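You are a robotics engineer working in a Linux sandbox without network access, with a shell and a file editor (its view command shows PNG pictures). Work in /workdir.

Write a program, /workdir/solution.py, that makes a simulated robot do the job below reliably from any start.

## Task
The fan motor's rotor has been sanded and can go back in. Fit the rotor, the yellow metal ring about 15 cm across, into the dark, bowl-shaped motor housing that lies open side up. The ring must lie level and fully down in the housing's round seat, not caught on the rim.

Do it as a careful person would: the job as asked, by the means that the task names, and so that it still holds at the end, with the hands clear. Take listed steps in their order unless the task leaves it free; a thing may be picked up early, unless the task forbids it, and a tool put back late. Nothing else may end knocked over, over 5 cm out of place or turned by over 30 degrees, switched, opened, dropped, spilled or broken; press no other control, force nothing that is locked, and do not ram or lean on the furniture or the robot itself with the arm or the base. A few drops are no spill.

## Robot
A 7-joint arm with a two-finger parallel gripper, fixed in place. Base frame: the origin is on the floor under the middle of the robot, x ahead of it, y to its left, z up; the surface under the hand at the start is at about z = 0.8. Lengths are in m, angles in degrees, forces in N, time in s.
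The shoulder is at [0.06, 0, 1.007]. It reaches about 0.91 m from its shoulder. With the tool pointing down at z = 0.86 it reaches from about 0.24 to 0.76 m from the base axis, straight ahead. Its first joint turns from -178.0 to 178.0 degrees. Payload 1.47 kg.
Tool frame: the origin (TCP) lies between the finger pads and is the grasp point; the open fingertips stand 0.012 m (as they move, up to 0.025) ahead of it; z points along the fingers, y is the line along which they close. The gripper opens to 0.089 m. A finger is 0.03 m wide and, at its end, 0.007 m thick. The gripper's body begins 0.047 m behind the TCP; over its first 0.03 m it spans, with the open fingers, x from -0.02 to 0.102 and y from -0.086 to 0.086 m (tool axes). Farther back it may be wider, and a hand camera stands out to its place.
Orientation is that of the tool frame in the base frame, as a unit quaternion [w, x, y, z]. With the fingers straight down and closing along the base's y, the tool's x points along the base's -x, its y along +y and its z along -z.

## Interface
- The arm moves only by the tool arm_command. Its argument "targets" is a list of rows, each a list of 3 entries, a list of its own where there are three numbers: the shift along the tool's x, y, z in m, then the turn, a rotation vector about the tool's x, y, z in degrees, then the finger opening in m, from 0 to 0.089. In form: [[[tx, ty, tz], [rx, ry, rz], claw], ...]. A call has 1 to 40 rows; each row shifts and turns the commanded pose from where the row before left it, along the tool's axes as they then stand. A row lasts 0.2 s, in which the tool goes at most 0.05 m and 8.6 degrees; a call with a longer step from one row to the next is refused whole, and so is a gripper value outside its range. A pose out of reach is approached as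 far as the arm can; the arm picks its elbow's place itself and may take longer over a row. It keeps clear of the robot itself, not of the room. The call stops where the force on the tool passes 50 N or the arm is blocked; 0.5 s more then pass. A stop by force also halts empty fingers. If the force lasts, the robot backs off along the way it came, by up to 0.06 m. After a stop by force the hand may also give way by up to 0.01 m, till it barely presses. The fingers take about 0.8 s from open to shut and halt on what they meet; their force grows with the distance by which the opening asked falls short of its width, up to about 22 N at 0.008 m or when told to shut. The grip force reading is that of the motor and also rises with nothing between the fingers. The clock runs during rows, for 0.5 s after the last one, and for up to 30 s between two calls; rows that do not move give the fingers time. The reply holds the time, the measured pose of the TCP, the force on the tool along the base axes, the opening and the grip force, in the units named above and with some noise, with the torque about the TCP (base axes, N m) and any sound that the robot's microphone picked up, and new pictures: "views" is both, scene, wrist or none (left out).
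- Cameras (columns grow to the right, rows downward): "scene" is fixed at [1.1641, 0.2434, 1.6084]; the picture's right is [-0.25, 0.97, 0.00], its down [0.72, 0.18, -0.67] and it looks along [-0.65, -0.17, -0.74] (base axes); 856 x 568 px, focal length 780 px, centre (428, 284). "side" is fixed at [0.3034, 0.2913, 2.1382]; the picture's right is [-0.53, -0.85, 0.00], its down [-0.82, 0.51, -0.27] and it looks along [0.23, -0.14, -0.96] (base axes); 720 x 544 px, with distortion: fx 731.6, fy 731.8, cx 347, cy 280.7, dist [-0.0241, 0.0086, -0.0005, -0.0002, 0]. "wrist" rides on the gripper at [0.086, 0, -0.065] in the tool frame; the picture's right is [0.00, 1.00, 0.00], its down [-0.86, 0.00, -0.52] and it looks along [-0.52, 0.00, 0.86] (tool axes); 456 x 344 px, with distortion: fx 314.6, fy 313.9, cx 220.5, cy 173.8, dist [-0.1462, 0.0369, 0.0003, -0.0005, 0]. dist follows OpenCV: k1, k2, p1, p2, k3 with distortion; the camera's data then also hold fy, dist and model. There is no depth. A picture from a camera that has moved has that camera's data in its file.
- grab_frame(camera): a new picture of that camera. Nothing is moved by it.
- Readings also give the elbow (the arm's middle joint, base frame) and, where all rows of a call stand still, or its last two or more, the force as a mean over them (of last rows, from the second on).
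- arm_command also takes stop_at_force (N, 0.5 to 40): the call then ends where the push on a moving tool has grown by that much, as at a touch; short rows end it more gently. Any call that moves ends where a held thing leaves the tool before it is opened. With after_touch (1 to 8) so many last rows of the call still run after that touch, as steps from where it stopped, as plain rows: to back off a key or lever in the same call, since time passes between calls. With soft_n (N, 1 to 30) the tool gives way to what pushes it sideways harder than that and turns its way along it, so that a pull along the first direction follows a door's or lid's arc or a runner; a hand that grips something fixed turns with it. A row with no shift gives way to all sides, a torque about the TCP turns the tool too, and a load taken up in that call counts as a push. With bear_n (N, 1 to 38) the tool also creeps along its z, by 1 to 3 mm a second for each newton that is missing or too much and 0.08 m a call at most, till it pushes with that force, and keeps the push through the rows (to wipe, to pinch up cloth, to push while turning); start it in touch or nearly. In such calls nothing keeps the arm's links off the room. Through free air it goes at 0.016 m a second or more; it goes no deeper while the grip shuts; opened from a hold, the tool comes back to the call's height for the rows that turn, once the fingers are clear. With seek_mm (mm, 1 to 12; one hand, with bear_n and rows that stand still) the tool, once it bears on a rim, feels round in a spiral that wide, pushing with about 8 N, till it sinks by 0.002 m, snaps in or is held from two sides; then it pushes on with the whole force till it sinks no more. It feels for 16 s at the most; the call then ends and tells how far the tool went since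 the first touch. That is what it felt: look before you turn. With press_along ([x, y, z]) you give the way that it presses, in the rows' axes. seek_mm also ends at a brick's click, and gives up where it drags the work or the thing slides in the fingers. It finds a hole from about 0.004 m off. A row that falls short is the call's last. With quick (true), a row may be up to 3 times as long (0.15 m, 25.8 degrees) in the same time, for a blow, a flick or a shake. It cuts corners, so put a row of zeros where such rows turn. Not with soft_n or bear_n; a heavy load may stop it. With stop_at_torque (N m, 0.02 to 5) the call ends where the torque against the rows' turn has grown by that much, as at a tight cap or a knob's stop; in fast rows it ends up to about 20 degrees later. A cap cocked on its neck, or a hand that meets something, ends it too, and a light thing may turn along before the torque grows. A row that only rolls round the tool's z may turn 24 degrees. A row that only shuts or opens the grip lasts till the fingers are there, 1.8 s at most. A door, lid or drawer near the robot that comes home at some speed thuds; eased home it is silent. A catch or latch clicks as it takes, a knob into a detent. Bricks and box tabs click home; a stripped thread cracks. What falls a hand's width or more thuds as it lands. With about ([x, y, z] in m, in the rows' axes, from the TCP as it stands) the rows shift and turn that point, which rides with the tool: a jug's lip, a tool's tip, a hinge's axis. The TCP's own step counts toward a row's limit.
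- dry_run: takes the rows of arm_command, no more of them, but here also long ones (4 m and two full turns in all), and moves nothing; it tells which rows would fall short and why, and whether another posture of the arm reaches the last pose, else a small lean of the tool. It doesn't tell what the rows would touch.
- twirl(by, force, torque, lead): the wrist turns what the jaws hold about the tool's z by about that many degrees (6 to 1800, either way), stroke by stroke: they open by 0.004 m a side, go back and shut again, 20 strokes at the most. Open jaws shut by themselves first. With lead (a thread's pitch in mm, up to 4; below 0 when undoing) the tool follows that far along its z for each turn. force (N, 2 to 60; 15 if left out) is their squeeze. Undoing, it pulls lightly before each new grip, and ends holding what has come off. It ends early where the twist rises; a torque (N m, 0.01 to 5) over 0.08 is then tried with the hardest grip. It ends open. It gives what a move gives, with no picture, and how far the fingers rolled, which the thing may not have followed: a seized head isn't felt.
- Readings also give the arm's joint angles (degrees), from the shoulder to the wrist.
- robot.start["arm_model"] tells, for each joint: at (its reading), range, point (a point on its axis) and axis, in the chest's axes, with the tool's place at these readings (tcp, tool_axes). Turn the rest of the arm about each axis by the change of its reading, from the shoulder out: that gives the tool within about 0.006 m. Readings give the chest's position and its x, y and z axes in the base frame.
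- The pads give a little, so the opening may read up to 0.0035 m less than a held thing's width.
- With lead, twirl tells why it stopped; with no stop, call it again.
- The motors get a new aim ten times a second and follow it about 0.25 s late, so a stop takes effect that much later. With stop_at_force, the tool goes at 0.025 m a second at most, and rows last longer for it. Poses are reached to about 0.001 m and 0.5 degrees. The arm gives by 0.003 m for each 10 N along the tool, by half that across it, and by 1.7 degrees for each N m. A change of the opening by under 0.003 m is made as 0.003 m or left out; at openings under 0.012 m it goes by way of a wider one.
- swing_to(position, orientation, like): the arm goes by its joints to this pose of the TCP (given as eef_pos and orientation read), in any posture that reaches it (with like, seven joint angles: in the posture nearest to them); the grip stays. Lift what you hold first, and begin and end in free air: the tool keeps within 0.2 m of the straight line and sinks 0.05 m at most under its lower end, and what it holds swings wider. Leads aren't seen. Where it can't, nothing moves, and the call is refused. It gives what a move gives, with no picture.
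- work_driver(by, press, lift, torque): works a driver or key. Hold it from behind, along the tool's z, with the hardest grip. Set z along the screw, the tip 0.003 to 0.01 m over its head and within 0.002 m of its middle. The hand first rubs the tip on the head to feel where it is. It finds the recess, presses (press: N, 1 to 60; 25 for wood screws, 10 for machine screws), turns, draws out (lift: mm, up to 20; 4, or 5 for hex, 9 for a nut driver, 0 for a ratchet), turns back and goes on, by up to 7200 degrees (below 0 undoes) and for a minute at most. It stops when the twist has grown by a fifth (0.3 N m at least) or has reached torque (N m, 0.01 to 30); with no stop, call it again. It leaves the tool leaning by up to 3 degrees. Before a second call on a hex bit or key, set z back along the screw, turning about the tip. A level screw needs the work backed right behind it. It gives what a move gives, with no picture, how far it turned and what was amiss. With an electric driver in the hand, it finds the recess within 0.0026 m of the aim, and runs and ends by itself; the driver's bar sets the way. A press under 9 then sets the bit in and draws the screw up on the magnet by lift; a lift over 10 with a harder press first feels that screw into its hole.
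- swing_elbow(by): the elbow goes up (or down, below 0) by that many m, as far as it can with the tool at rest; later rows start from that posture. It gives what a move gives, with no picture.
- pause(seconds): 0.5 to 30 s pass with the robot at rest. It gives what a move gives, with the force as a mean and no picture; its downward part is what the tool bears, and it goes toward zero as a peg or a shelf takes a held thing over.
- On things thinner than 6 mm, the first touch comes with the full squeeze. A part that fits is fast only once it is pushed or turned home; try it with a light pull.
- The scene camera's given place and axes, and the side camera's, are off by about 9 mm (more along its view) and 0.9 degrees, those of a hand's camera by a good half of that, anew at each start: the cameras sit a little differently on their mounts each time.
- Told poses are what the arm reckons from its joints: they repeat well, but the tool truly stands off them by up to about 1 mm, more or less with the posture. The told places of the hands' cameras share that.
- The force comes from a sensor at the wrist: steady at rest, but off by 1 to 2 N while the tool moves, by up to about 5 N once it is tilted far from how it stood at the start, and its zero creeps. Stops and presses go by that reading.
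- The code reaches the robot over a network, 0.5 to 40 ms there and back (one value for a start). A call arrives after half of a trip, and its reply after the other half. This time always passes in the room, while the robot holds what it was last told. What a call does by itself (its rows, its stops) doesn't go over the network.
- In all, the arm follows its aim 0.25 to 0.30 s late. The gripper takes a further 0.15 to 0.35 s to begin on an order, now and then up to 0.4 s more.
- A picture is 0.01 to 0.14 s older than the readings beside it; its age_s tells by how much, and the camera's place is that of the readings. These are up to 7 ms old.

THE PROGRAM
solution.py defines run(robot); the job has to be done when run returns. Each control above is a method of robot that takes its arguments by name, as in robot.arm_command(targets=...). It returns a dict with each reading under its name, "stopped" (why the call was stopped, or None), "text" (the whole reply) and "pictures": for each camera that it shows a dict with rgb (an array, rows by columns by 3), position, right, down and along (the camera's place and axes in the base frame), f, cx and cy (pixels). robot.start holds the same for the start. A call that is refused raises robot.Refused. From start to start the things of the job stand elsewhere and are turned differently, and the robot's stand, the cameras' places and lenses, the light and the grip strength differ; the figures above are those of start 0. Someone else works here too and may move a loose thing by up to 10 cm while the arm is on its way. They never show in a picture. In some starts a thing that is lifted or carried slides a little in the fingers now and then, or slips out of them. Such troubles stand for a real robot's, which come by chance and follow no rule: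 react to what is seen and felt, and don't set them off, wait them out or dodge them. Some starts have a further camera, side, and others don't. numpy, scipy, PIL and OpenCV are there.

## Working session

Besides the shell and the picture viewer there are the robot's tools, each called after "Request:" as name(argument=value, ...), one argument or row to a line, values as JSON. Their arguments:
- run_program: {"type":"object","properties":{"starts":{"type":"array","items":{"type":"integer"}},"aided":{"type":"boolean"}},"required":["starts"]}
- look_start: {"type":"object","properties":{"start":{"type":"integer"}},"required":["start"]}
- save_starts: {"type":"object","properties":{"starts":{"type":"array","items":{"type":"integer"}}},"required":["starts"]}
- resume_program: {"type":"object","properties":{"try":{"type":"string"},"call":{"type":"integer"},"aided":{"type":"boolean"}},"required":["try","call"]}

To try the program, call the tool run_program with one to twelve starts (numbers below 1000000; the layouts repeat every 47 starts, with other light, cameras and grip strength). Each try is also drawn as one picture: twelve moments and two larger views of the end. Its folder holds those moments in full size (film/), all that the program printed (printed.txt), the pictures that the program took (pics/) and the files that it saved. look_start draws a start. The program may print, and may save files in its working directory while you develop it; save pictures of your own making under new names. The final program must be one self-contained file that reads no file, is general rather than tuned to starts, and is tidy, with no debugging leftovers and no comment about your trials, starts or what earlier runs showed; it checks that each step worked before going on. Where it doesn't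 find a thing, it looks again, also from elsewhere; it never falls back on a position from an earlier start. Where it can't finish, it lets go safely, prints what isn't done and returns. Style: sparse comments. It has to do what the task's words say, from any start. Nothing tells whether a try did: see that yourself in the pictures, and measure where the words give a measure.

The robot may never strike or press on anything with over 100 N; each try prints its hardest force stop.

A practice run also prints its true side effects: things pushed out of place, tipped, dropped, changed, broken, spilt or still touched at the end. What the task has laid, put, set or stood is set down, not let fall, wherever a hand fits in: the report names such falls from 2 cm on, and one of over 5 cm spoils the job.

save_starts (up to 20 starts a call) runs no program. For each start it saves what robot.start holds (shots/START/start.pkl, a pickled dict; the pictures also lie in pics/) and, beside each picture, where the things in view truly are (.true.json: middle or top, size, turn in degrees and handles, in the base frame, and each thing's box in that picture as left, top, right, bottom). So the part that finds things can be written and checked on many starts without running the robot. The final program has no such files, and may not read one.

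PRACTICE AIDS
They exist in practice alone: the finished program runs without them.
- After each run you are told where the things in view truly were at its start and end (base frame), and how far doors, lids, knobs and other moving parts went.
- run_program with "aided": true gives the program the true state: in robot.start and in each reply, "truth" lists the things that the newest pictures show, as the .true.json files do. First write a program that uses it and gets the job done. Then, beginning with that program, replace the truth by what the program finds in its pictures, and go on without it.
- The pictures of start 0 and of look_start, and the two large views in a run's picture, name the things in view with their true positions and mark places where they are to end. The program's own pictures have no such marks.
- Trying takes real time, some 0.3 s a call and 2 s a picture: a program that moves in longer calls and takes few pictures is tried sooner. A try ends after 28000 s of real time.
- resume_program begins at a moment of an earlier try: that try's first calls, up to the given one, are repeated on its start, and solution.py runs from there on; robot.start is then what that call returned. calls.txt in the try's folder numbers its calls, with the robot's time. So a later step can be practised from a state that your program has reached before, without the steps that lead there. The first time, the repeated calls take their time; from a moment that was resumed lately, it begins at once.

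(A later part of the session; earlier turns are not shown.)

```bash
cd /workdir && ls && wc -l parts/* && cat build.sh show.sh sum.sh ed.py
```

```text
build.sh
ed.py
lib0.py
lst.py
mont.py
parts
parts_v1
pics
runs
shots
show.sh
solution.py
start0
sum.sh
t_b2.py
t_b3.py
t_b4.py
t_ba.py
t_body.py
t_cal.py
t_cal2.py
t_cal3.py
t_coarse.py
t_drag.py
t_far.py
t_fit.py
t_gl.py
t_gl2.py
t_post.py
things.pkl
   72 parts/a_head.py
  132 parts/b_view.py
  128 parts/c_fit.py
   81 parts/d_kin.py
  171 parts/e_arm.py
  125 parts/f_look.py
  319 parts/g_job.py
   45 parts/x_collect.py
   31 parts/x_drop.py
   22 parts/x_lab.py
   35 parts/x_loop.py
   14 parts/x_push.py
   14 parts/x_short.py
   46 parts/x_trace.py
 1235 total
#!/bin/sh
cd /workdir; cat parts/[a-g]_*.py $@ > solution.py; python3 -m pyflakes solution.py 2>/dev/null; python3 -c "import solution"
#!/bin/sh
grep -v -E '^[0-9]+ (pau|swi)|search_housing|  fit_ring|w 0.08' $1/out.txt | sed -e 's/stopped in row \([0-9]*\): /S\1 /' -e 's/, / /g' -e 's/\b0\././g' | cut -c1-125
#!/bin/sh
for d in runs/$1_*; do echo "${d#runs/}: $(cat $d/out.txt $d/printed.txt 2>/dev/null | grep -E '^(Setback|On the way|In looking|Not done|The rotor|> nudge)' | sed -e 's/Setback: //; s/the ring //; s/ the fingers//; s/The rotor lies.*/OK/' | cut -c1-60 | uniq -c | tr -s ' \n' ' ')"; done
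def sub(path, *pairs):
    s=open(path).read()
    for a,b in pairs:
        assert s.count(a)==1,(path,a)
        s=s.replace(a,b)
    open(path,'w').write(s)
```

```bash
cd /workdir && cat parts/a_head.py parts/d_kin.py parts/e_arm.py
```

```text
"""Fits the rotor ring into the seat of the fan motor's housing."""
from contextlib import suppress
from itertools import combinations, product

import cv2
import numpy as np
from scipy.ndimage import map_coordinates
from scipy.optimize import least_squares
from scipy.spatial.transform import Rotation

UP = np.array([0.0, 0.0, 1.0])
BENCH = 0.80
RIM_Z, LOOK_Z, PARK_Z = BENCH + 0.055, BENCH + 0.18, BENCH + 0.41

# The rotor is a steel core with a narrower yellow band on either face.
RING_R, RING_WALL_R, RING_WALL, RING_HALF, RING_WEIGHT = 0.075, 0.068, 0.0148, 0.012, 5.9
BAND_IN, BAND_OUT, BAND_BASE = 0.063, 0.0713, 0.0085
HOUSING_R, HUB_DEPTH, SEAT_DEPTH = 0.098, 0.034, 0.027
HOUSING_PROFILE = [(HOUSING_R, 0.0), (HOUSING_R, 0.007), (0.08, 0.03), (0.06, 0.047)]
POST_R, POST_HEAD_R, POST_FOOT_R, POST_H = 0.014, 0.023, 0.037, 0.303

TIP = 0.025
OPEN, AJAR, LIGHT, EMPTY = 0.089, 0.03, 0.0125, 0.006
NEAR, FAR = 1, -1


class Setback(Exception):
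    """A step did not work."""


class Lost(Setback):
    """A thing was not found, from wherever it was looked for."""


def unit(v):
    return v / np.maximum(np.linalg.norm(v, axis=-1, keepdims=True), 1e-9)


def dot(a, b):
    return np.sum(a * b, axis=-1)


def turn(vector):
    return Rotation.from_rotvec(vector).as_matrix()


def heading(angle):
    return np.stack([np.cos(angle), np.sin(angle), np.zeros_like(angle)], axis=-1)


def around(count):
    return heading(np.arange(count) * 2 * np.pi / count)


def wrap(angle):
    return (angle + np.pi) % (2 * np.pi) - np.pi


def arc(a, b):
    """Rotation vector of the shortest turn from direction a to direction b."""
    axis = np.cross(a, b)
    return unit(axis) * np.arctan2(np.linalg.norm(axis), a @ b)


def tilt(normal):
    return np.degrees(np.linalg.norm(arc(UP, normal)))


def apart(a, b):
    return np.linalg.norm((a - b)[..., :2], axis=-1)


# A stance is a tool pose about the shoulder's upright axis:
# azimuth, distance, height, twist of the hand, and its lean as a level rotation vector.
def pose_of(stances, shoulder):
    s = np.atleast_2d(stances)
    position = shoulder * [1, 1, 0] + s[:, 1:2] * heading(s[:, 0]) + s[:, 2:3] * UP
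    lean = turn(np.c_[s[:, 4:6], np.zeros(len(s))])
    return position, turn(s[:, :1] * UP) @ lean @ turn(-s[:, 3:4] * UP) * [1, -1, -1]


def stance_of(position, axes, shoulder):
    x, y, _ = position - shoulder
    azimuth = np.arctan2(y, x)
    local = turn(-azimuth * UP) @ axes
    lean = arc(-UP, local[:, 2])
    upright = turn(-lean) @ local
    twist = -np.arctan2(upright[1, 0], upright[0, 0])
    return np.array([azimuth, np.hypot(x, y), position[2], twist, lean[0], lean[1]])


class Body:
    """The arm with its elbow straight up, wrapped in balls for clearance checks."""

    # Rows are x, y, z, radius: in the tool's axes, and from the wrist along, left of and above the forearm.
    HAND = np.array([
        [0, 0, 0.008, 0.024], [0, 0.025, -0.025, 0.027], [0, -0.025, -0.025, 0.027],
        [0, 0.04, -0.065, 0.035], [0, -0.04, -0.065, 0.035], [0, 0, -0.11, 0.05], [0, 0, -0.16, 0.048],
        [0, 0, -0.2, 0.044], [0, 0, -0.245, 0.046], [0.095, 0, -0.075, 0.035], [0.06, 0, -0.11, 0.03],
        [-0.05, 0, -0.11, 0.035]])
    SPREAD = np.array([[0, 0.05, -0.005, 0.024], [0, -0.05, -0.005, 0.024],
                       [0, 0.068, -0.05, 0.026], [0, -0.068, -0.05, 0.026]])
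    FOREARM = np.array([
        [0, 0.035, 0, 0.048], [0.04, 0.015, 0, 0.048],
        [0, -0.02, 0, 0.048], [0, -0.07, 0, 0.048], [-0.06, -0.075, 0, 0.042], [-0.11, -0.05, 0, 0.045],
        [-0.15, -0.015, 0, 0.045], [-0.19, 0, 0, 0.047], [-0.24, 0, 0, 0.05], [-0.28, 0.02, -0.02, 0.06],
        [-0.34, 0.05, -0.075, 0.065], [-0.34, -0.02, -0.075, 0.065]])

    def __init__(self, start):
        model = start["arm_model"]
        points, axes = np.array(model["point"]), np.array(model["axis"])
        self.shoulder = points[0] + start["chest position"]
        upper, fore = points[3] - points[1], points[5] - points[3]
        self.upper, self.fore = np.linalg.norm(upper), np.linalg.norm(fore)
        self.upper_bend = np.linalg.norm(arc(upper, axes[2]))
        self.fore_bend = np.linalg.norm(arc(fore, axes[4]))
        hand = np.array(model["tcp"]) - points[5]
        self.hand = hand @ axes[6]
        self.offset = np.linalg.norm(np.cross(hand, axes[6]))

    def solve(self, position, axes):
        """Joint angles, wrist points, forearm axes and the reach to spare for rows of tool poses."""
        tool = axes[..., 2]
        foot = position - self.hand * tool - self.shoulder
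        along = foot * [1, 1, 0]
        for _ in range(4):
            out = unit(along - dot(along, tool)[:, None] * tool)
            wrist = foot - self.offset * out
            span = np.linalg.norm(wrist, axis=1)
            azimuth, rise = np.arctan2(wrist[:, 1], wrist[:, 0]), np.arcsin(wrist[:, 2] / span)
            near, far = (np.arccos(np.clip((a * a + span ** 2 - b * b) / (2 * a * span), -1, 1))
                         for a, b in ((self.upper, self.fore), (self.fore, self.upper)))
            slope = rise - far - self.fore_bend
            along = np.cos(slope)[:, None] * heading(azimuth) + np.sin(slope)[:, None] * UP
        left, level = unit(np.cross(along, tool)), heading(azimuth + np.pi / 2)
        pitch = np.pi / 2 - rise - near - self.upper_bend
        joints = np.degrees(np.stack([
            azimuth, pitch, 0 * pitch, np.pi / 2 - slope - pitch,
            np.arctan2(dot(np.cross(level, left), along), dot(level, left)), np.arccos(dot(along, tool)),
            np.arctan2(dot(np.cross(out, axes[..., 0]), tool), dot(out, axes[..., 0]))], axis=1))
        forearm = np.stack([along, left, np.cross(along, left)], axis=1)
        return joints, wrist + self.shoulder, forearm, np.minimum(self.upper + self.fore - 0.004 - span, span - 0.22)

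    def balls(self, stances, extra):
        """Centres and radii of the balls at each stance, and the reach to spare."""
        position, axes = pose_of(stances, self.shoulder)
        _, wrist, forearm, spare = self.solve(position, axes)
        hand = np.vstack([self.HAND, extra])
        centres = np.concatenate([position[:, None] + hand[:, :3] @ axes.transpose(0, 2, 1),
                                  wrist[:, None] + self.FOREARM[:, :3] @ forearm], axis=1)
        return centres, np.r_[hand[:, 3], self.FOREARM[:, 3]], spare


class Arm:
    """Moves the tool along smooth paths that keep clear of the known obstacles."""

    def __init__(self, robot):
        self.robot, self.state = robot, robot.start
        self.body = Body(robot.start)
        self.claw = OPEN
        self.held = None
        self.obstacles = {}

    def pose(self):
        w, x, y, z = self.state["orientation"]
        return np.array(self.state["eef_pos"], float), Rotation.from_quat([x, y, z, w]).as_matrix()

    def stance(self, position, axes):
        return stance_of(position, axes, self.body.shoulder)

    def outward(self, point):
        return unit((point - self.body.shoulder) * [1, 1, 0])

    def azimuth(self, point):
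        x, y, _ = self.outward(point)
        return np.arctan2(y, x)

    def width(self):
        return self.state["gripper_width"]

    def load(self):
        return -self.state["ft_force"][2]

    def room(self, stances, extra=None, ignore=None):
        """Gap to the nearest obstacle, and reach to spare, at each stance."""
        if extra is None:
            extra = self.held.balls() if self.held else Body.SPREAD[:4 * (self.claw > AJAR)]
        centres, radii, spare = self.body.balls(stances, extra)
        gap = np.ones(len(centres))
        for name, cylinders in self.obstacles.items():
            for place, radius, low, high in cylinders if name != ignore else ():
                aside = apart(centres, place) - radius
                above = np.maximum(centres[..., 2] - high, low - centres[..., 2])
                distance = np.where(np.minimum(aside, above) > 0, np.hypot(aside, above), np.maximum(aside, above))
                gap = np.minimum(gap, (distance - radii).min(axis=1))
        return gap, spare

    def reachable(self, position, axes, depth=TIP):
        """The pose, leant outward about a point on the fingers as far as the arm's reach calls for."""
        pivot = position + depth * axes[:, 2]
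        frames = turn(np.radians(np.arange(0, 40, 0.25))[:, None] * np.cross(self.outward(pivot), UP)) @ axes
        positions = pivot - depth * frames[..., 2]
        index = np.argmax(np.minimum(self.body.solve(positions, frames)[3], 0))
        return positions[index], frames[index]

    def follow(self, positions, frames, **options):
        position, axes = self.pose()
        rows = []
        for point, frame in zip(positions, frames):
            spin = Rotation.from_matrix(axes.T @ frame).as_rotvec(degrees=True)
            rows.append([((point - position) @ axes).tolist(), spin.tolist(), self.claw])
            position, axes = point, frame
        self.state = self.robot.arm_command(targets=rows, **options)
        if self.held and self.width() < EMPTY:
            raise Setback("the ring slipped out of the fingers")
        if self.state["stopped"] and not options:
            raise Setback("a move was " + self.state["stopped"])
        return bool(self.state["stopped"])

    def line(self, position, axes=None, speed=0.04, touch=None):
        """Straight move; with touch it ends at that force and tells whether it did."""
        start, frame = self.pose()
        spin = np.zeros(3) if axes is None else Rotation.from_matrix(axes @ frame.T).as_rotvec()
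        seconds = max(np.linalg.norm(position - start), 0.15 * np.linalg.norm(spin)) / speed
        shares = np.linspace(0, 1, int(np.clip(5 * seconds + 1, 2, 40)) + 1)[1:, None]
        shares, options = (shares, {"stop_at_force": touch}) if touch else (ease(shares), {})
        return self.follow(start + shares * (position - start), turn(shares * spin) @ frame, **options)

    def rise(self, height, speed=0.04):
        """Straight up, drawing in as far as the arm's reach calls for."""
        position, axes = self.pose()
        places = position + height * UP - np.arange(0, 0.25, 0.001)[:, None] * self.outward(position)
        spare = self.body.solve(places, np.tile(axes, (len(places), 1, 1)))[3]
        self.line(places[np.argmax(spare >= 0)], speed=speed)

    def plan(self, goal, ignore=None, margin=0.05):
        """Stances from here to the goal, bowed in azimuth and distance to stay clear."""
        start = self.stance(*self.pose())
        shares = np.linspace(0, 1, 41)[:, None]
        direct, waves = start + shares * (goal - start), np.sin(np.pi * shares * [1, 2, 3])
        if self.held:
            # The lean turns with the hand, so that the ring keeps its low side.
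            first, last = (complex(*end[4:]) * np.exp(1j * end[3]) for end in (start, goal))
            leans = (first + shares * (last - first)) * np.exp(-1j * direct[:, 3:4])
            direct[:, 4:] = np.c_[leans.real, leans.imag]
        end_gaps, end_spare = self.room(direct[[0, -1]], ignore=ignore)

        def judge(bows):
            paths = np.tile(direct, (len(bows), 1, 1))
            paths[..., :2] += waves @ bows
            gap, spare = (a.reshape(len(bows), -1) for a in self.room(paths.reshape(-1, 6), ignore=ignore))
            steps = np.diff(paths, axis=1)
            length = np.hypot(steps[..., 0] * paths[:, 1:, 1], np.hypot(steps[..., 1], steps[..., 2])).sum(axis=1)
            short = np.maximum(min(end_spare.min(), 0) - spare, min(0.27, start[1], goal[1]) - paths[..., 1])
            short = np.maximum(short, 0).max(axis=1)
            tight = np.maximum(margin - gap, 0) ** 2
            cost = length + 2000 * tight.mean(axis=1) + 1000 * tight.max(axis=1) + 200 * short
            return paths, cost, gap.min(axis=1), short

        random = np.random.default_rng(0)
        best, spread = np.zeros((1, 3, 2)), np.array([[0.25, 0.2], [0.15, 0.06], [0.08, 0.05]])
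        paths, _, gap, short = judge(best)
        if gap[0] >= min(margin, end_gaps.min()) - 0.002 and short[0] < 0.002:
            return paths[0]
        for _ in range(8):
            bows = np.concatenate([best, best[0] + spread * random.normal(size=(100, 3, 2))])
            best, spread = bows[[np.argmin(judge(bows)[1])]], spread * 0.65
        paths, _, gap, short = judge(best)
        if gap[0] < min(0.012, end_gaps.min() - 0.003) or short[0] > 0.003:
            raise Setback("there is no clear way")
        return paths[0]

    def legs(self, goal, speed, longest, **leeway):
        """Goes to a stance, handing back control after each leg."""
        path = self.plan(goal, **leeway)
        positions, frames = pose_of(path, self.body.shoulder)
        spins = Rotation.from_matrix(frames[1:] @ frames[:-1].transpose(0, 2, 1)).magnitude()
        steps = np.maximum(np.linalg.norm(np.diff(positions, axis=0), axis=1), 0.32 * spins)
        marks = np.r_[0, np.cumsum(steps + 1e-9)]
        count = int(np.ceil(marks[-1] / longest))
        length = marks[-1] / count
        shares = ease(np.linspace(0, 1, int(5 * length / speed) + 4))
        for done in range(count):
            stances = np.stack([np.interp((done + shares) * length, marks, column) for column in path.T], axis=1)
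            positions, frames = pose_of(stances, self.body.shoulder)
            positions += (1 - shares[:, None]) * (self.pose()[0] - positions[0])
            self.follow(positions[1:], frames[1:])
            yield

    def travel(self, goal, speed=0.14, **leeway):
        list(self.legs(goal, speed, 7 * speed, **leeway))

    def swing(self, stance):
        """Goes by the joints to a stance, with the elbow straight up."""
        position, axes = pose_of(stance, self.body.shoulder)
        x, y, z, w = Rotation.from_matrix(axes[0]).as_quat().tolist()
        self.state = self.robot.swing_to(position=position[0].tolist(), orientation=[w, x, y, z],
                                         like=self.body.solve(position, axes)[0][0].tolist())

    def park(self, azimuth):
        """Draws the hand up and in, above all that stands on the bench, and faces it that way."""
        stance = self.stance(*self.pose())
        stance[1:3] = min(stance[1], 0.4), PARK_Z
        self.line(pose_of(stance, self.body.shoulder)[0][0], speed=0.1)
        self.swing(np.array([azimuth, 0.38, PARK_Z, 1.2, 0, 0]))

    def straighten(self):
        if abs(self.state["joint angles"][2]) > 8:
            with suppress(self.robot.Refused):
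                self.swing(self.stance(*self.pose()))

    def grip(self, opening):
        if opening != self.claw:
            self.claw = float(opening)
            self.state = self.robot.arm_command(targets=[[[0, 0, 0], [0, 0, 0], self.claw]])

    def settle(self):
        self.state = self.robot.pause(seconds=0.5)


def ease(shares):
    return shares * shares * (3 - 2 * shares)
```

```bash
cd /workdir && cat parts/g_job.py
```

```text
class Job:
    CARRY_Z, CROSS_Z = BENCH + 0.035, RIM_Z + 0.012
    # Distances of the ring from the housing's middle: clear of it, flat on its rim, tipping in, and over its far rim.
    BESIDE, ON_RIM, INSIDE, BEYOND = 0.2, 0.055, 0.035, -0.012
    FINGER_CORNERS = np.array(list(product((-0.015, 0.015), (-0.022, -0.015, 0.015, 0.022), [TIP])))

    def __init__(self, robot):
        self.arm = Arm(robot)
        self.scout = Scout(robot, self.arm)
        self.surveyed = self.housing_known = self.nudged = False
        self.bad_grips, self.sags = [], 0
        self.wall_depth = self.pitch = self.droop = self.tare = 0.0

    def offset(self, ring):
        return apart(ring.centre, self.scout.housing)

    def is_seated(self, ring):
        raised = ring.centre[2] - RING_HALF - (RIM_Z - SEAT_DEPTH)
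        return tilt(ring.normal) < 2.8 and self.offset(ring) < 0.006 and abs(raised) < 0.007

    def floor(self, points):
        radii = apart(points, self.scout.housing)
        return np.select([radii < RING_R, radii < HOUSING_R + 0.004], [RIM_Z - SEAT_DEPTH, RIM_Z], BENCH)

    def choose_grasp(self, ring):
        """Tool pose astride the ring's wall, fingertips level with its underside, and the depth that is barred."""
        arm, best = self.arm, (np.inf, None, None, None)
        widest = 100 if self.offset(ring) > HOUSING_R else 50
        for angle, pitch in product(range(-70, widest + 1, 5), (0, -8, 8, -16, 16)):
            spoke = turn(arc(UP, ring.normal)) @ turn(np.radians(angle) * UP) @ -arm.outward(ring.centre)
            tip = ring.centre + RING_WALL_R * spoke - RING_HALF * ring.normal
            axes = turn(np.radians(pitch) * spoke) @ np.c_[np.cross(ring.normal, spoke), spoke, -ring.normal]
            position, axes = arm.reachable(tip - TIP * axes[:, 2], axes)
            corners = position + self.FINGER_CORNERS @ axes.T
            barred = max(0, (self.floor(corners) - corners[:, 2]).max())
            stance = arm.stance(position + (barred + 0.014) * UP, axes)
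            (gap,), (spare,) = arm.room(stance, Body.SPREAD[:0])
            headroom = (position[2] + Body.HAND[1:, :3] @ axes[2] - Body.HAND[1:, 3]).min() + barred - BENCH
            skew, roll = np.degrees(np.arcsin(np.abs(ring.normal @ axes[:, :2])))
            cost = (0.03 * abs(angle) + 0.7 * roll + 0.08 * skew ** 2 + 1500 * barred + 200 * max(0.03 - gap, 0)
                    + 6 * sum(apart(tip, other) < 0.03 for other in self.bad_grips))
            possible = min(gap, headroom) > 0.003 and spare > -0.01 and stance[1] > 0.22 and abs(stance[3]) < 2.85
            if possible and barred < 0.019 and cost < best[0]:
                best = cost, position, axes, barred
        if best[1] is None:
            raise Setback("the fingers have no room at the ring")
        return best[1:]

    def pick(self, ring, view, spare=-0.002):
        arm, scout, normal = self.arm, self.scout, ring.normal
        position, axes, barred = self.choose_grasp(ring)
        self.housing_known = self.offset(ring) > self.BESIDE
        arm.straighten()
        arm.grip(AJAR)
        arm.travel(arm.stance(*arm.reachable(position + 0.045 * normal, axes)))
        close = scout.picture()
        self.tare = arm.load()
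        scout.learn_mount(view, close)
        still, support = fit_ring([close], ring)
        if support < 0.15 or apart(still.centre, ring.centre) > 0.012:
            raise Setback("the ring is no longer where it was seen")
        position = position + fit_ring([view, close], ring)[0].centre - ring.centre
        self.bad_grips.append(position + TIP * axes[:, 2])
        arm.line(*arm.reachable(position + 0.034 * normal, axes), speed=0.02)
        if arm.line(*arm.reachable(position + (max(barred, spare) + 0.007) * normal, axes), speed=0.012, touch=4):
            raise Setback("the fingers met something beside the ring")
        arm.line(position + spare * normal, axes, speed=0.005, touch=3)
        short = (arm.pose()[0] - position) @ normal
        arm.grip(0)
        if not RING_WALL - 0.0015 < arm.width() < RING_WALL + 0.009:
            raise Setback("the fingers did not close on the ring's core")
        self.bad_grips.pop()
        self.wall_depth, self.pitch = TIP - RING_HALF + short, -np.arcsin(normal @ axes[:, 0])
        self.sense_hold()
        if self.offset(ring) < self.INSIDE:
            self.restore_housing()
        # Only a grip over the wall's whole height bears the ring's weight.
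        if short > 0.004 and tilt(-axes[:, 2]) > 8 and self.offset(ring) > self.BESIDE:
            arm.travel(arm.stance(*arm.pose()) + [0, -0.07, 0.002, 0, 0, 0], 0.04)
            raise Setback("the ring had to be drawn nearer")

    def restore_housing(self):
        """Slides the housing back, by the ring that lies in it, if it has been dragged off its place."""
        arm, scout = self.arm, self.scout
        if apart(scout.home, scout.housing) > 0.012:
            position, axes = arm.pose()
            arm.line(*arm.reachable(position + scout.home - scout.housing, axes), speed=0.012, touch=15)
            scout.set_housing(scout.housing + (arm.pose()[0] - position) * [1, 1, 0])

    def nudge(self, ring):
        """Pushes the ring toward its low side with the shut fingers, so that its high side drops into the seat."""
        arm, self.nudged, self.housing_known = self.arm, True, False
        spokes = -heading(arm.azimuth(ring.centre) + np.radians(np.arange(-60, 51, 5)))
        spoke = spokes[np.argmax(np.abs(spokes @ ring.normal))]
        start, end, z = (0.04, 0.057, RIM_Z - 0.013) if spoke @ ring.normal > 0 else (0.092, 0.077, RIM_Z + 0.003)

        def pose(radius, height):
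            tip = np.r_[(ring.centre + radius * spoke)[:2], height]
            return arm.reachable(tip + TIP * UP, np.c_[np.cross(UP, spoke), spoke, -UP])

        arm.straighten()
        arm.grip(0)
        arm.travel(arm.stance(*pose(start, RIM_Z + 0.025)))
        if arm.line(*pose(start, z), speed=0.012, touch=4):
            arm.rise(0.003)
        arm.line(*pose(end, z), speed=0.008, touch=12)
        arm.line(*pose(start, RIM_Z + 0.025))

    def hang(self):
        return turn([0, self.pitch, 0]) @ turn([-np.radians(self.droop), 0, 0])

    def sense_hold(self):
        """Updates how the ring hangs in the hand; as it droops, it prises the fingers apart."""
        self.droop = np.clip(1 + 5000 * (self.arm.width() - RING_WALL), 1.5, 20)
        hang = self.hang()
        self.arm.held = Ring([0, 0, self.wall_depth] - RING_WALL_R * hang[:, 1], hang[:, 2])

    def hangs_free(self):
        return self.arm.load() - self.tare > 0.7 * RING_WEIGHT

    def check_hold(self, droop):
        self.sense_hold()
        if self.droop > droop or not self.hangs_free() or self.arm.width() < RING_WALL - 0.0015:
            self.sags += 1
            raise Setback("the ring slid in the fingers")

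    def holding(self):
        return self.arm.held.out_of(*self.arm.pose())

    def here(self):
        """The held ring's middle, and the level direction from there to the fingers."""
        return self.holding().centre, unit(self.arm.pose()[1] @ self.hang()[:, 1] * [1, 1, 0])

    def short_of_housing(self, distance, side=NEAR):
        inward = -self.arm.outward(self.scout.housing)
        return self.scout.housing + distance * inward, side * inward

    def pose_for(self, centre, spoke, height, slope):
        """Tool pose with the ring's gripped side at a height and its free side raised by slope degrees."""
        axes = np.c_[np.cross(UP, spoke), spoke, -UP] @ turn([np.radians(slope), 0, 0]) @ self.hang().T
        position = centre - axes @ self.arm.held.centre
        position[2] = height - max(TIP, self.wall_depth + RING_HALF) * axes[2, 2]
        return self.arm.reachable(position, axes, self.wall_depth)

    def resting(self, centre, spoke, height, floor):
        """Tool pose with the ring's gripped side at a height and its free side on a floor."""
        drop = height + max(0, TIP - RING_HALF - self.wall_depth) - floor
        return self.pose_for(centre, spoke, height, -1 - np.degrees(np.arcsin(drop / (RING_WALL_R + BAND_OUT))))

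    def bring(self):
        """Carries the ring low over the bench, to short of the housing."""
        arm = self.arm
        arm.line(*self.pose_for(*self.here(), self.CARRY_Z, 2), speed=0.025)
        self.check_hold(8)
        distance = np.clip(apart(self.scout.housing, arm.body.shoulder) - 0.36, self.BESIDE, 0.25)
        for _ in arm.legs(arm.stance(*self.pose_for(*self.short_of_housing(distance), self.CARRY_Z, 2)), 0.08, 0.14):
            self.check_hold(8)
        self.check_hold(5)

    def cross(self):
        """Lifts the ring and takes it across the housing, till its free side is above the far rim."""
        arm, scout, self.housing_known = self.arm, self.scout, False
        arm.line(*self.pose_for(*self.here(), max(self.CROSS_Z, arm.pose()[0][2] - TIP + 0.005), 6), speed=0.035)
        self.check_hold(7)
        for distance, slope in ((0.185, 6), (0.16, 6), (self.ON_RIM, 3), (0.022, 1.5)):
            if self.offset(self.holding()) > distance + 0.01:
                pose = self.pose_for(*self.short_of_housing(distance), self.CROSS_Z, slope)
                arm.travel(arm.stance(*pose), 0.07, ignore="housing")
                self.check_hold(7)
        view = scout.picture()
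        top, score = search_hub(view, scout.housing, 0.012)
        if score < 0.4:
            top, score = search_hub(view, scout.housing, 0.035)
        if score < 0.3:
            pose = self.pose_for(*self.short_of_housing(0.25), self.CROSS_Z, 4)
            arm.travel(arm.stance(*pose), 0.07, ignore="housing")
            raise Setback("the housing is no longer where it was seen")
        scout.set_housing(top)
        arm.line(*self.pose_for(*self.short_of_housing(self.BEYOND), self.CROSS_Z, 0))
        self.sense_hold()

    def tow(self):
        """For a grip too weak to hold the ring level: trails it round to the housing and tips it onto the rim."""
        arm, self.housing_known = self.arm, False
        centre, spoke = self.here()
        arm.line(*self.resting(centre, spoke, BENCH + 0.012, BENCH))
        right = np.cross(arm.outward(centre), UP)
        aside = arm.stance(*self.resting(centre + RING_WALL_R * spoke, right, self.CARRY_Z, BENCH))
        if apart(centre, self.scout.housing) > 0.35 and arm.room(aside)[0] > 0.008:
            arm.travel(aside, 0.08, margin=0.02)
        arm.travel(arm.stance(*self.resting(*self.short_of_housing(0.22, FAR), self.CARRY_Z, BENCH)), 0.08, margin=0.02)
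        for distance, height in ((self.BESIDE, self.CROSS_Z), (0.1, BENCH + 0.088)):
            arm.line(*self.resting(*self.short_of_housing(distance, FAR), height, BENCH))
        for distance in (0.092, self.ON_RIM):
            arm.line(*self.resting(*self.short_of_housing(distance, FAR), RIM_Z, RIM_Z))
        self.release()

    def free(self):
        """Draws a ring that is caught in the housing up onto the near rim and, given a deep grip, tips it flat."""
        arm, housing = self.arm, self.scout.housing
        centre, spoke = self.here()
        deep = self.wall_depth < TIP - 0.006
        distance, height, slope = (self.INSIDE, RIM_Z + 0.036, -24) if deep else (0.014, self.CROSS_Z, -16)
        arm.line(*self.pose_for(centre, spoke, height, slope), speed=0.025)
        arm.line(*self.pose_for(housing + distance * spoke, spoke, height, slope), speed=0.008, touch=2)
        if deep and self.offset(self.holding()) > 0.024:
            arm.line(*self.resting(housing + (self.INSIDE + 0.005) * spoke, spoke, RIM_Z + 0.002, RIM_Z))
            arm.line(*self.resting(housing + self.ON_RIM * spoke, spoke, RIM_Z + 0.001, RIM_Z), speed=0.015, touch=3)
        else:
            arm.line(*self.pose_for(*self.here(), RIM_Z, -16), speed=0.012, touch=3)
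        self.release()

    def slide(self):
        """Slides the ring round on the housing's rim, which bears it all the way, to just beyond the seat."""
        arm, housing = self.arm, self.scout.housing
        goal, spoke = self.short_of_housing(self.BEYOND)
        bend = arc(goal - housing, (self.here()[0] - housing) * [1, 1, 0])
        for share, radius in ((0.8, 0.05), (0.55, 0.05), (0.3, 0.045), (0, -self.BEYOND)):
            arm.line(*self.pose_for(housing - radius * turn(share * bend) @ spoke, spoke, RIM_Z + 0.001, 0))

    def insert(self):
        """Draws the ring's free side off the far rim till it drops into the seat, then lets the near side in."""
        arm = self.arm

        def dipped(distance, height=RIM_Z + 0.003):
            return self.resting(*self.short_of_housing(distance), height, height - SEAT_DEPTH)

        arm.line(*self.resting(*self.short_of_housing(-0.006), RIM_Z + 0.005, RIM_Z - 0.008), speed=0.02)
        self.sense_hold()
        # Where the reach keeps the hand from leaning with the ring, a light grip lets the ring tip by itself.
        if self.holding().normal @ arm.outward(self.scout.housing) < 0:
            arm.grip(LIGHT)
        for distance in np.arange(-0.003, 0.0035, 0.001):
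            arm.line(*dipped(distance), speed=0.016)
            if distance > -0.0015 if arm.claw == LIGHT else arm.load() - self.tare > 0.45 * RING_WEIGHT:
                break
        # With the free side snug against the seat's wall, the gripped side clears its edge.
        distance -= 0.003 if arm.claw == LIGHT else 0.0015
        arm.line(*dipped(distance), speed=0.008)
        arm.line(*dipped(distance, RIM_Z - 0.008), speed=0.005, touch=2)
        self.release()
        arm.grip(LIGHT)

    def release(self):
        self.scout.ring_hint, self.arm.held = self.holding().centre, None

    def set_down(self):
        """Lowers the held ring to the nearest place where it can be gripped afresh."""
        arm, housing = self.arm, self.scout.housing
        centre, spoke = self.here()
        away, offset = unit((centre - housing) * [1, 1, 0] + 0.02 * spoke), apart(centre, housing)
        floor = RIM_Z if offset < 0.11 else BENCH
        if offset < 0.18:
            centre = housing + (self.ON_RIM if floor == RIM_Z else self.BESIDE) * away
            arm.travel(arm.stance(*self.pose_for(centre, spoke, self.CROSS_Z, 0)), 0.05, ignore="housing")
        arm.line(*self.pose_for(centre, spoke, floor - 0.004, 1.5 - self.droop), speed=0.02, touch=6)

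    def let_go(self):
        arm = self.arm
        try:
            if arm.held and arm.width() > EMPTY:
                self.set_down()
        except (Setback, arm.robot.Refused) as setback:
            print(f"On the way down, {setback}.")
        if arm.held:
            self.release()
        arm.grip(max(arm.claw, AJAR))
        position, axes = arm.pose()
        if position[2] < LOOK_Z - 0.04:
            arm.line(*arm.reachable(position - 0.04 * axes[:, 2], axes))
            arm.rise(max(0.0, LOOK_Z - 0.07 - position[2]), 0.08)

    def attempt(self):
        """One round of looking and, unless the ring is seen in its seat, of bringing it a step nearer."""
        scout = self.scout
        if not self.surveyed:
            scout.survey()
        elif not self.housing_known:
            scout.find_housing()
        self.surveyed = self.housing_known = True
        ring, view = scout.find_ring()
        if self.offset(ring) < 0.008 and tilt(ring.normal) < 12:
            ring = fit_ring([view, scout.look_at(ring.centre, *scout.LOOKS[2])], ring)[0]
            if self.is_seated(ring):
                return True
            if not self.nudged and tilt(ring.normal) < 7.5 and apart(scout.housing, scout.home) < 0.025:
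                self.nudge(ring)
                return False
        self.nudged, offset = False, self.offset(ring)
        on_rim = offset < 0.08 and tilt(ring.normal) < 3
        self.pick(ring, view, 0.004 if on_rim else -0.002)
        if offset < self.ON_RIM and not on_rim:
            self.free()
        elif on_rim:
            self.slide()
            self.insert()
        elif self.sags >= 2:
            self.tow()
        else:
            if offset > 0.28:
                self.bring()
            self.cross()
            self.insert()
        return False


def run(robot):
    job, patience = Job(robot), 40
    while patience > 0:
        patience -= 1
        for step in (job.attempt, job.let_go):
            try:
                if step():
                    print("The rotor lies level and fully down in the housing's seat.")
                    return
            except (Setback, robot.Refused) as setback:
                print(f"Setback: {setback}.")
                patience -= 12 * isinstance(setback, Lost)
    print("Not done: the rotor was not seen lying in the housing's seat.")
```

```bash
cd /workdir && cat parts/b_view.py parts/c_fit.py parts/f_look.py
```

```text
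class View:
    """A picture with its camera."""

    def __init__(self, picture):
        log = np.log(cv2.GaussianBlur(picture["rgb"].astype(np.float32), (0, 0), 0.7) + 12)
        red, green, blue = np.moveaxis(log, -1, 0)
        self.grey = cv2.cvtColor(picture["rgb"], cv2.COLOR_RGB2GRAY)
        self.light = log.max(axis=-1)
        yellow = green - blue - 1.5 * np.abs(red - green - 0.05)
        glare = picture["rgb"][..., :2].min(axis=-1) > 245
        self.yellow = np.where(glare, np.maximum(yellow, 0.8 * cv2.dilate(yellow, np.ones((21, 21)))), yellow)
        self.position = np.array(picture["position"], float)
        self.axes = np.array([picture[k] for k in ("right", "down", "along")], float)
        self.focal = picture["f"], picture.get("fy", picture["f"])
        self.centre = picture["cx"], picture["cy"]
        self.dist = np.array(picture.get("dist", np.zeros(5)), float)
        self.mount = np.zeros(6)  # shift and turn of the camera off its told place

    def eye(self):
        return self.position + self.mount[:3] @ self.axes

    def frame(self):
        return self.axes.T @ turn(self.mount[3:])

    def rays(self, pixels):
        """Directions of pixels in the camera's own axes."""
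        lens = np.array([[self.focal[0], 0, self.centre[0]], [0, self.focal[1], self.centre[1]], [0, 0, 1]])
        flat = cv2.undistortPoints(np.array(pixels, float)[:, None], lens, self.dist)[:, 0]
        return unit(np.c_[flat, np.ones(len(flat))])

    def project(self, points):
        c = (points - self.eye()) @ self.frame()
        depth = np.maximum(c[..., 2], 1e-3)
        x, y = c[..., 0] / depth, c[..., 1] / depth
        k1, k2, p1, p2, k3 = self.dist
        r2 = np.minimum(x * x + y * y, 1.5)
        scale = 1 + r2 * (k1 + r2 * (k2 + r2 * k3))
        u = x * scale + 2 * p1 * x * y + p2 * (r2 + 2 * x * x)
        v = y * scale + 2 * p2 * x * y + p1 * (r2 + 2 * y * y)
        return np.stack([u, v], axis=-1) * self.focal + self.centre

    def at(self, image, points):
        return sample(image, self.project(points))


def sample(image, pixels):
    return map_coordinates(image, [pixels[..., 1], pixels[..., 0]], order=1, cval=np.nan)


def grid(middle, half, step, z):
    ticks = np.arange(-half, half, step)
    x, y = np.meshgrid(middle[0] + ticks, middle[1] + ticks, indexing="ij")
    return np.stack([x, y, np.full_like(x, z)], axis=-1)


def best_of(places, score):
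    index = np.unravel_index(np.argmax(score), score.shape)
    return places[index], score[index]


def vote(contrast, full):
    return np.nan_to_num(np.clip(contrast / full, -0.5, 1))


def search_circle(view, image, z, contrast, middle, half, normal=UP, step=0.003):
    """Best place for a circle in a plane; contrast judges one spoke from its values by radius."""
    places = grid((0, 0), half + 0.12, step, 0.0) @ turn(arc(UP, normal)).T + [middle[0], middle[1], z]
    plan = view.at(image, places).astype(np.float32)
    rows, columns = np.indices(plan.shape, np.float32)
    sight = view.eye() - places
    slant = (sight[..., :2] / sight[..., 2:]).astype(np.float32)
    score = 0
    for x, y, _ in around(36).astype(np.float32):
        def value(radius):
            return cv2.remap(plan, columns + y * radius / step, rows + x * radius / step,
                             cv2.INTER_LINEAR, borderValue=np.nan)
        score = score + contrast(value, x * slant[..., 0] + y * slant[..., 1]) / 36
    pad = int(0.12 / step)
    return best_of(places[pad:-pad, pad:-pad], score[pad:-pad, pad:-pad])


def search_ring(view, middle=(0, 0), half=1.0, z=BENCH + RING_HALF, normal=UP):
    def contrast(value, _):
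        return vote(value(RING_WALL_R) - np.maximum(value(0.054), value(0.083)), 0.35)
    top, score = search_circle(view, view.yellow, z + RING_HALF, contrast, middle, half, normal)
    return top - RING_HALF * normal, score


def search_housing(view, middle=(0, 0), half=1.0):
    def contrast(value, slant):
        outline = np.maximum.reduce([radius + depth * slant for radius, depth in HOUSING_PROFILE])
        return vote(value(outline + 0.008) - np.maximum(value(outline - 0.006), value(0.083)), 0.5)
    return search_circle(view, view.light, RIM_Z, contrast, middle, half)


def search_hub(view, top, half):
    """Middle of the housing's rim, from the concentric circles of the hub and bearing below it."""
    pattern = np.arange(0.005, 0.0215, 0.0006)[:, None, None] * around(32)
    hub = top - HUB_DEPTH * UP
    for reach, step in ((half, 0.0008), (0.0012, 0.0001)):
        places = grid(hub, reach, step, hub[2])
        slopes = np.diff(view.at(view.light, places[:, :, None, None] + pattern), axis=2)
        agreement = np.nan_to_num(np.tanh(slopes / 0.08)).mean(axis=3)
        hub, score = best_of(places, np.sqrt((agreement ** 2).mean(axis=2)))
    return hub + HUB_DEPTH * UP, score


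def measure_housing(view, near):
    top, outline = search_housing(view, near, 0.15)
    exact, hub = search_hub(view, top, 0.014)
    return exact if outline > 0.3 and hub > 0.3 else top if outline > 0.6 else None


def search_post(view, middle=(0, 0), half=0.9, step=0.005):
    """Best place for the pipe stand: a dark upright shaft with a head, on a round foot."""
    places = grid(middle, half, step, BENCH)
    away = unit((places - view.eye()) * [1, 1, 0])
    side, slack = np.cross(UP, away), step + 0.0015

    def edge(z, way, radius):
        outside, inside = (view.at(view.light, places + z * UP + way * (radius + by)) for by in (slack, -slack))
        return outside - inside

    score = 0
    for z, radius in [(z, POST_R) for z in np.linspace(0.05, 0.23, 8)] + [(POST_H - 0.02, POST_HEAD_R)] * 2:
        score = score + 0.06 * vote(np.minimum(edge(z, side, radius), edge(z, -side, radius)), 0.4)
    for angle in np.radians(np.linspace(-135, 135, 8)):
        way = np.sin(angle) * side - np.cos(angle) * away
        score = score + 0.05 * vote(edge(0.006 - 0.004 * np.cos(angle), way, POST_FOOT_R), 0.4)
    return best_of(places, cv2.GaussianBlur(score, (3, 3), 0.5))


class Ring:
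    def __init__(self, centre, normal=UP):
        self.centre, self.normal = np.array(centre, float), unit(normal)

    def spokes(self, count):
        return around(count) @ turn(arc(UP, self.normal)).T

    def balls(self, count=20, radius=0.014):
        return np.c_[self.centre + RING_WALL_R * self.spokes(count), np.full(count, radius)]

    def out_of(self, position, axes):
        return Ring(position + axes @ self.centre, -axes @ self.normal)


def cross_sections(view, image, curve, reach):
    """Profiles of the image across a closed curve, from the inside out, with their pixels and directions."""
    pixels = view.project(curve)
    tangent = unit(np.roll(pixels, -1, axis=0) - np.roll(pixels, 1, axis=0))
    outward = tangent[:, ::-1] * [-1, 1]
    scale = view.focal[0] / np.linalg.norm(curve - view.eye(), axis=1)
    steps = np.linspace(-reach, reach, 81) * scale[:, None]
    lines = pixels[:, None] + steps[..., None] * outward[:, None]
    return sample(image, lines), lines, outward


def band_edges(view, ring, count):
    """Inner and outer outline of the upper yellow band, side faces included."""
    spokes = ring.spokes(count)
    edges = []
    for radius, sign in ((BAND_IN, -1), (BAND_OUT, 1)):
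        circle = ring.centre + radius * spokes
        side_shows = sign * dot(view.eye() - circle, spokes) > 0
        edges.append(circle + np.where(side_shows, BAND_BASE, RING_HALF)[:, None] * ring.normal)
    return np.array(edges)


def trace_band(view, ring, reach, count):
    edges = band_edges(view, ring, count)
    profiles, lines, outward = cross_sections(view, view.yellow, edges.mean(axis=0), reach)
    expected = view.project(edges)
    found = np.full((2, count, 2), np.nan)
    for i, profile in enumerate(profiles):
        if np.isnan(profile).mean() > 0.4:
            continue
        peak, floor = np.nanargmax(profile), np.nanpercentile(profile, 15)
        level = (np.nanpercentile(profile, 88) + floor) / 2
        beside = np.flatnonzero(profile < level)
        k = np.searchsorted(beside, peak)
        if level - floor > 0.1 and 0 < k < len(beside):
            for side, (a, b) in enumerate(((beside[k - 1], beside[k - 1] + 1), (beside[k], beside[k] - 1))):
                share = (level - profile[a]) / (profile[b] - profile[a])
                found[side, i] = lines[i, a] + share * (lines[i, b] - lines[i, a])
    width, wanted = (dot(pair[1] - pair[0], outward) for pair in (found, expected))
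    return found, outward, (width > 0.6 * wanted) & (width < 1.4 * wanted + 2)


def soften(misses, scale):
    return np.sign(misses) * scale * np.sqrt(np.log1p((misses / scale) ** 2))


def fit_ring(views, guess, count=120):
    """The ring's pose from its yellow band, and the share of the band that bears it out."""
    def ring_at(x):
        return Ring(guess.centre + x[:3], guess.normal + [x[3], x[4], 0])

    def misses(x):
        return np.hstack([dot(view.project(band_edges(view, ring_at(x), count)) - found, outward)[:, good]
                          for view, (found, outward, good) in zip(views, traces)])

    def errors(x):
        return np.r_[soften(misses(x).ravel(), softness), x * [30, 30, 30, 2, 2]]

    x = np.zeros(5)
    for reach, softness in ((0.022, 3), (0.016, 2), (0.011, 1), (0.01, 0.7)):
        traces = [trace_band(view, ring_at(x), reach, count) for view in views]
        if misses(x).shape[1] < 0.1 * count:
            return guess, 0.0
        x = least_squares(errors, x, x_scale=0.01, max_nfev=25).x
    return ring_at(x), (np.abs(misses(x).mean(axis=0)) < 1.5).sum() / count / len(views)


def measure_ring(view, near):
    """Finds the ring in a close picture, lying flat, raised or aslant."""
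    lies = [(z, UP) for z in (0, 0.03, 0.055)]
    lies += [(0.03, unit(UP + slope * way)) for slope in (0.25, 0.5) for way in around(8)]
    best = None, 0.0
    for batch in (lies[:3], lies[3:]):
        finds = [(*search_ring(view, near, 0.15, BENCH + RING_HALF + z, normal), normal) for z, normal in batch]
        for centre, score, normal in sorted(finds, key=lambda find: -find[1])[:2]:
            if score > 0.2 and best[1] < 0.8:
                best = max(best, fit_ring([view], Ring(centre, normal)), key=lambda fit: fit[1])
        if best[1] > 0.7:
            break
    return best


def calibrate(views):
    """The hand camera's error on its mount, from spots that several of its pictures show."""
    sift = cv2.SIFT_create(nfeatures=1500, contrastThreshold=0.012, enable_precise_upscale=True)
    spots = [sift.detectAndCompute(view.grey, None) for view in views]
    pairs = []
    for (one, (keys, looks)), (two, (other_keys, other_looks)) in combinations(zip(views, spots), 2):
        if min(len(keys), len(other_keys)) < 10 or np.linalg.norm(one.position - two.position) < 0.04:
            continue
        pixels = np.array([(keys[a.queryIdx].pt, other_keys[a.trainIdx].pt)
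                           for a, b in cv2.BFMatcher().knnMatch(looks, other_looks, 2)
                           if a.distance < 0.72 * b.distance]).reshape(-1, 2, 2)
        pixels = pixels[np.linalg.norm(pixels[:, 0] - pixels[:, 1], axis=1) > 5]
        if len(pixels) > 6:
            pairs.append((one, two, one.rays(pixels[:, 0]), two.rays(pixels[:, 1])))

    def gaps(mount):
        for view in views:
            view.mount = mount
        misses = [[]]
        for one, two, a, b in pairs:
            a, b, base = a @ one.frame().T, b @ two.frame().T, unit(two.eye() - one.eye())
            spread = np.linalg.norm(np.c_[np.cross(a, base), np.cross(b, base)], axis=1)
            misses.append(one.focal[0] * (np.cross(a, b) @ base) / (spread + 1e-9))
        return np.concatenate(misses)

    mount, play = np.zeros(6), np.repeat([0.008, 0.015], 3)
    for softness in (5, 2, 0.6):
        mount = least_squares(lambda x: np.r_[soften(gaps(x), softness), x / play], mount, x_scale=0.01).x
    gaps(mount)
    return mount


class Scout:
    """Finds the ring, the housing and the pipe stand that is in the way between them."""

    CAMERA = np.array([0.086, 0.0, -0.065])
    GAZE = unit(np.array([-0.43, 0.0, 0.9]))
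    # Distance, twist of the hand, and its lean sideways and inward, for each of several looks at a thing.
    LOOKS = [(0.26, 70, 0, 0), (0.26, 130, 0, -10), (0.33, 40, 10, -20), (0.25, -70, 0, 0)]

    def __init__(self, robot, arm):
        self.robot, self.arm = robot, arm
        self.cameras = ["scene", "side"] if "side" in robot.start["pictures"] else ["scene"]
        self.mount, self.views = np.zeros(6), []
        self.housing = self.home = self.ring_hint = None

    def picture(self, camera="wrist"):
        if camera != "wrist":
            return View(self.robot.grab_frame(camera=camera)["pictures"][camera])
        self.arm.settle()
        view = View(self.robot.grab_frame(camera=camera)["pictures"][camera])
        view.mount = self.mount
        return view

    def learn_mount(self, *views):
        if len(self.views) < 7:
            self.views += views
            self.mount = calibrate(self.views)

    def set_post(self, place, doubt):
        top = BENCH + POST_H
        self.arm.obstacles["post"] = [(place, POST_R + doubt, 0, top), (place, POST_HEAD_R + doubt, top - 0.05, top),
                                      (place, POST_FOOT_R + doubt, 0, BENCH + 0.012)]

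    def set_housing(self, top):
        self.housing = top
        self.arm.obstacles["housing"] = [(top, HOUSING_R + 0.002, 0, top[2])]

    def look_at(self, target, distance, *wish):
        """Takes a wrist picture of the target from a clear stance, near the wished twist and lean."""
        arm, hand = self.arm, np.vstack([Body.HAND, Body.SPREAD])
        options = np.array(list(product(range(-140, 141, 10), range(-20, 21, 10), range(-50, 21, 5))))
        frames = pose_of(np.c_[np.tile([arm.azimuth(target), 0, 0], (len(options), 1)), np.radians(options)],
                         arm.body.shoulder)[1]
        rays, offsets = frames @ self.GAZE, frames @ self.CAMERA
        lowest = (frames[:, 2] @ hand[:, :3].T - hand[:, 3]).min(axis=1)
        distances = np.maximum(distance, (LOOK_Z - lowest + offsets[:, 2] - target[2]) / -rays[:, 2])
        stances = np.array([arm.stance(*pose) for pose in zip(target - distances[:, None] * rays - offsets, frames)])
        gap, spare = arm.room(stances, Body.SPREAD)
        cost = np.abs(options - wish) @ [0.3, 1, 1] + 300 * (distances - distance) + 2000 * np.maximum(0.05 - gap, 0)
        cost[(gap < 0.02) | (spare < 0.005) | (stances[:, 1] < 0.25) | (np.abs(stances[:, 3]) > 2.6)] = np.inf
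        if np.isinf(cost.min()):
            raise Setback("there is no clear place to look from")
        arm.travel(stances[np.argmin(cost)])
        arm.grip(OPEN)
        return self.picture()

    def sightings(self, search, hint):
        """Rough places of a thing: where it last was, then what any camera shows as the arm sweeps round."""
        tried, azimuth = [hint], self.arm.azimuth(hint)
        yield hint
        for sweep in (None, 0, 0.7, 1.4, -0.7, -1.4):
            if sweep is not None:
                self.arm.travel(np.array([np.clip(azimuth + sweep, -2.9, 2.9), 0.4, PARK_Z, 1.9, -0.3, -0.2]))
            finds = [search(self.picture(camera)) for camera in self.cameras + ["wrist"]]
            for place, score in sorted(finds, key=lambda find: -find[1]):
                if score > 0.3 and all(apart(place, other) > 0.08 for other in tried):
                    tried.append(place)
                    yield place

    def find(self, name, search, measure, hint):
        """Checks each sighting from close by, and from other sides if the thing is unclear or off centre."""
        for place in self.sightings(search, hint):
            for look in self.LOOKS[:3] if apart(place, self.arm.body.shoulder) < 0.95 else ():
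                try:
                    view = self.look_at(place, *look)
                except Setback as setback:
                    print(f"In looking for the {name}, {setback}.")
                    continue
                centre, thing = measure(view, place)
                if thing is not None:
                    if apart(centre, place) < 0.045:
                        return thing, view
                    place = centre
        raise Lost(f"the {name} was not found")

    def find_housing(self):
        def measure(view, near):
            top = measure_housing(view, near)
            return top, top
        top, view = self.find("housing", search_housing, measure, self.housing)
        if self.home is None or apart(top, self.housing) > 0.04:
            self.home = top
        self.set_housing(top)
        return view

    def find_ring(self):
        def measure(view, near):
            ring, support = measure_ring(view, near)
            return (ring.centre, ring) if support > 0.55 else (None, None)
        ring, view = self.find("ring", search_ring, measure, self.ring_hint)
        self.ring_hint = ring.centre
        return ring, view

    def survey(self):
        """Places the housing and the pipe stand, and calibrates the hand's camera on the way."""
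        arm = self.arm
        fixed = [self.picture(camera) for camera in self.cameras]
        self.housing = max((search_housing(view) for view in fixed), key=lambda find: find[1])[0]
        self.ring_hint = max((search_ring(view) for view in fixed), key=lambda find: find[1])[0]
        arm.park(arm.azimuth(self.housing))
        post, score = max((search_post(view) for view in (fixed[0], self.picture("scene"))), key=lambda find: find[1])
        if score > 0.35:
            self.set_post(post, 0.05)
        views = [self.find_housing()] + [self.look_at(self.housing, *look) for look in self.LOOKS[1:]]
        aside = post if score > 0.35 else self.housing - 0.15 * arm.outward(self.housing)
        view = self.look_at(aside + 0.08 * UP, 0.35, -70, 0, -20)
        self.learn_mount(*views, view)
        post, score = search_post(view, aside, 0.15, 0.002)
        if score > 0.35:
            self.set_post(post, 0.004)
        self.home = measure_housing(views[-1], self.housing)
        if self.home is None:
            raise Setback("the housing is no longer where it was seen")
        self.set_housing(self.home)
```

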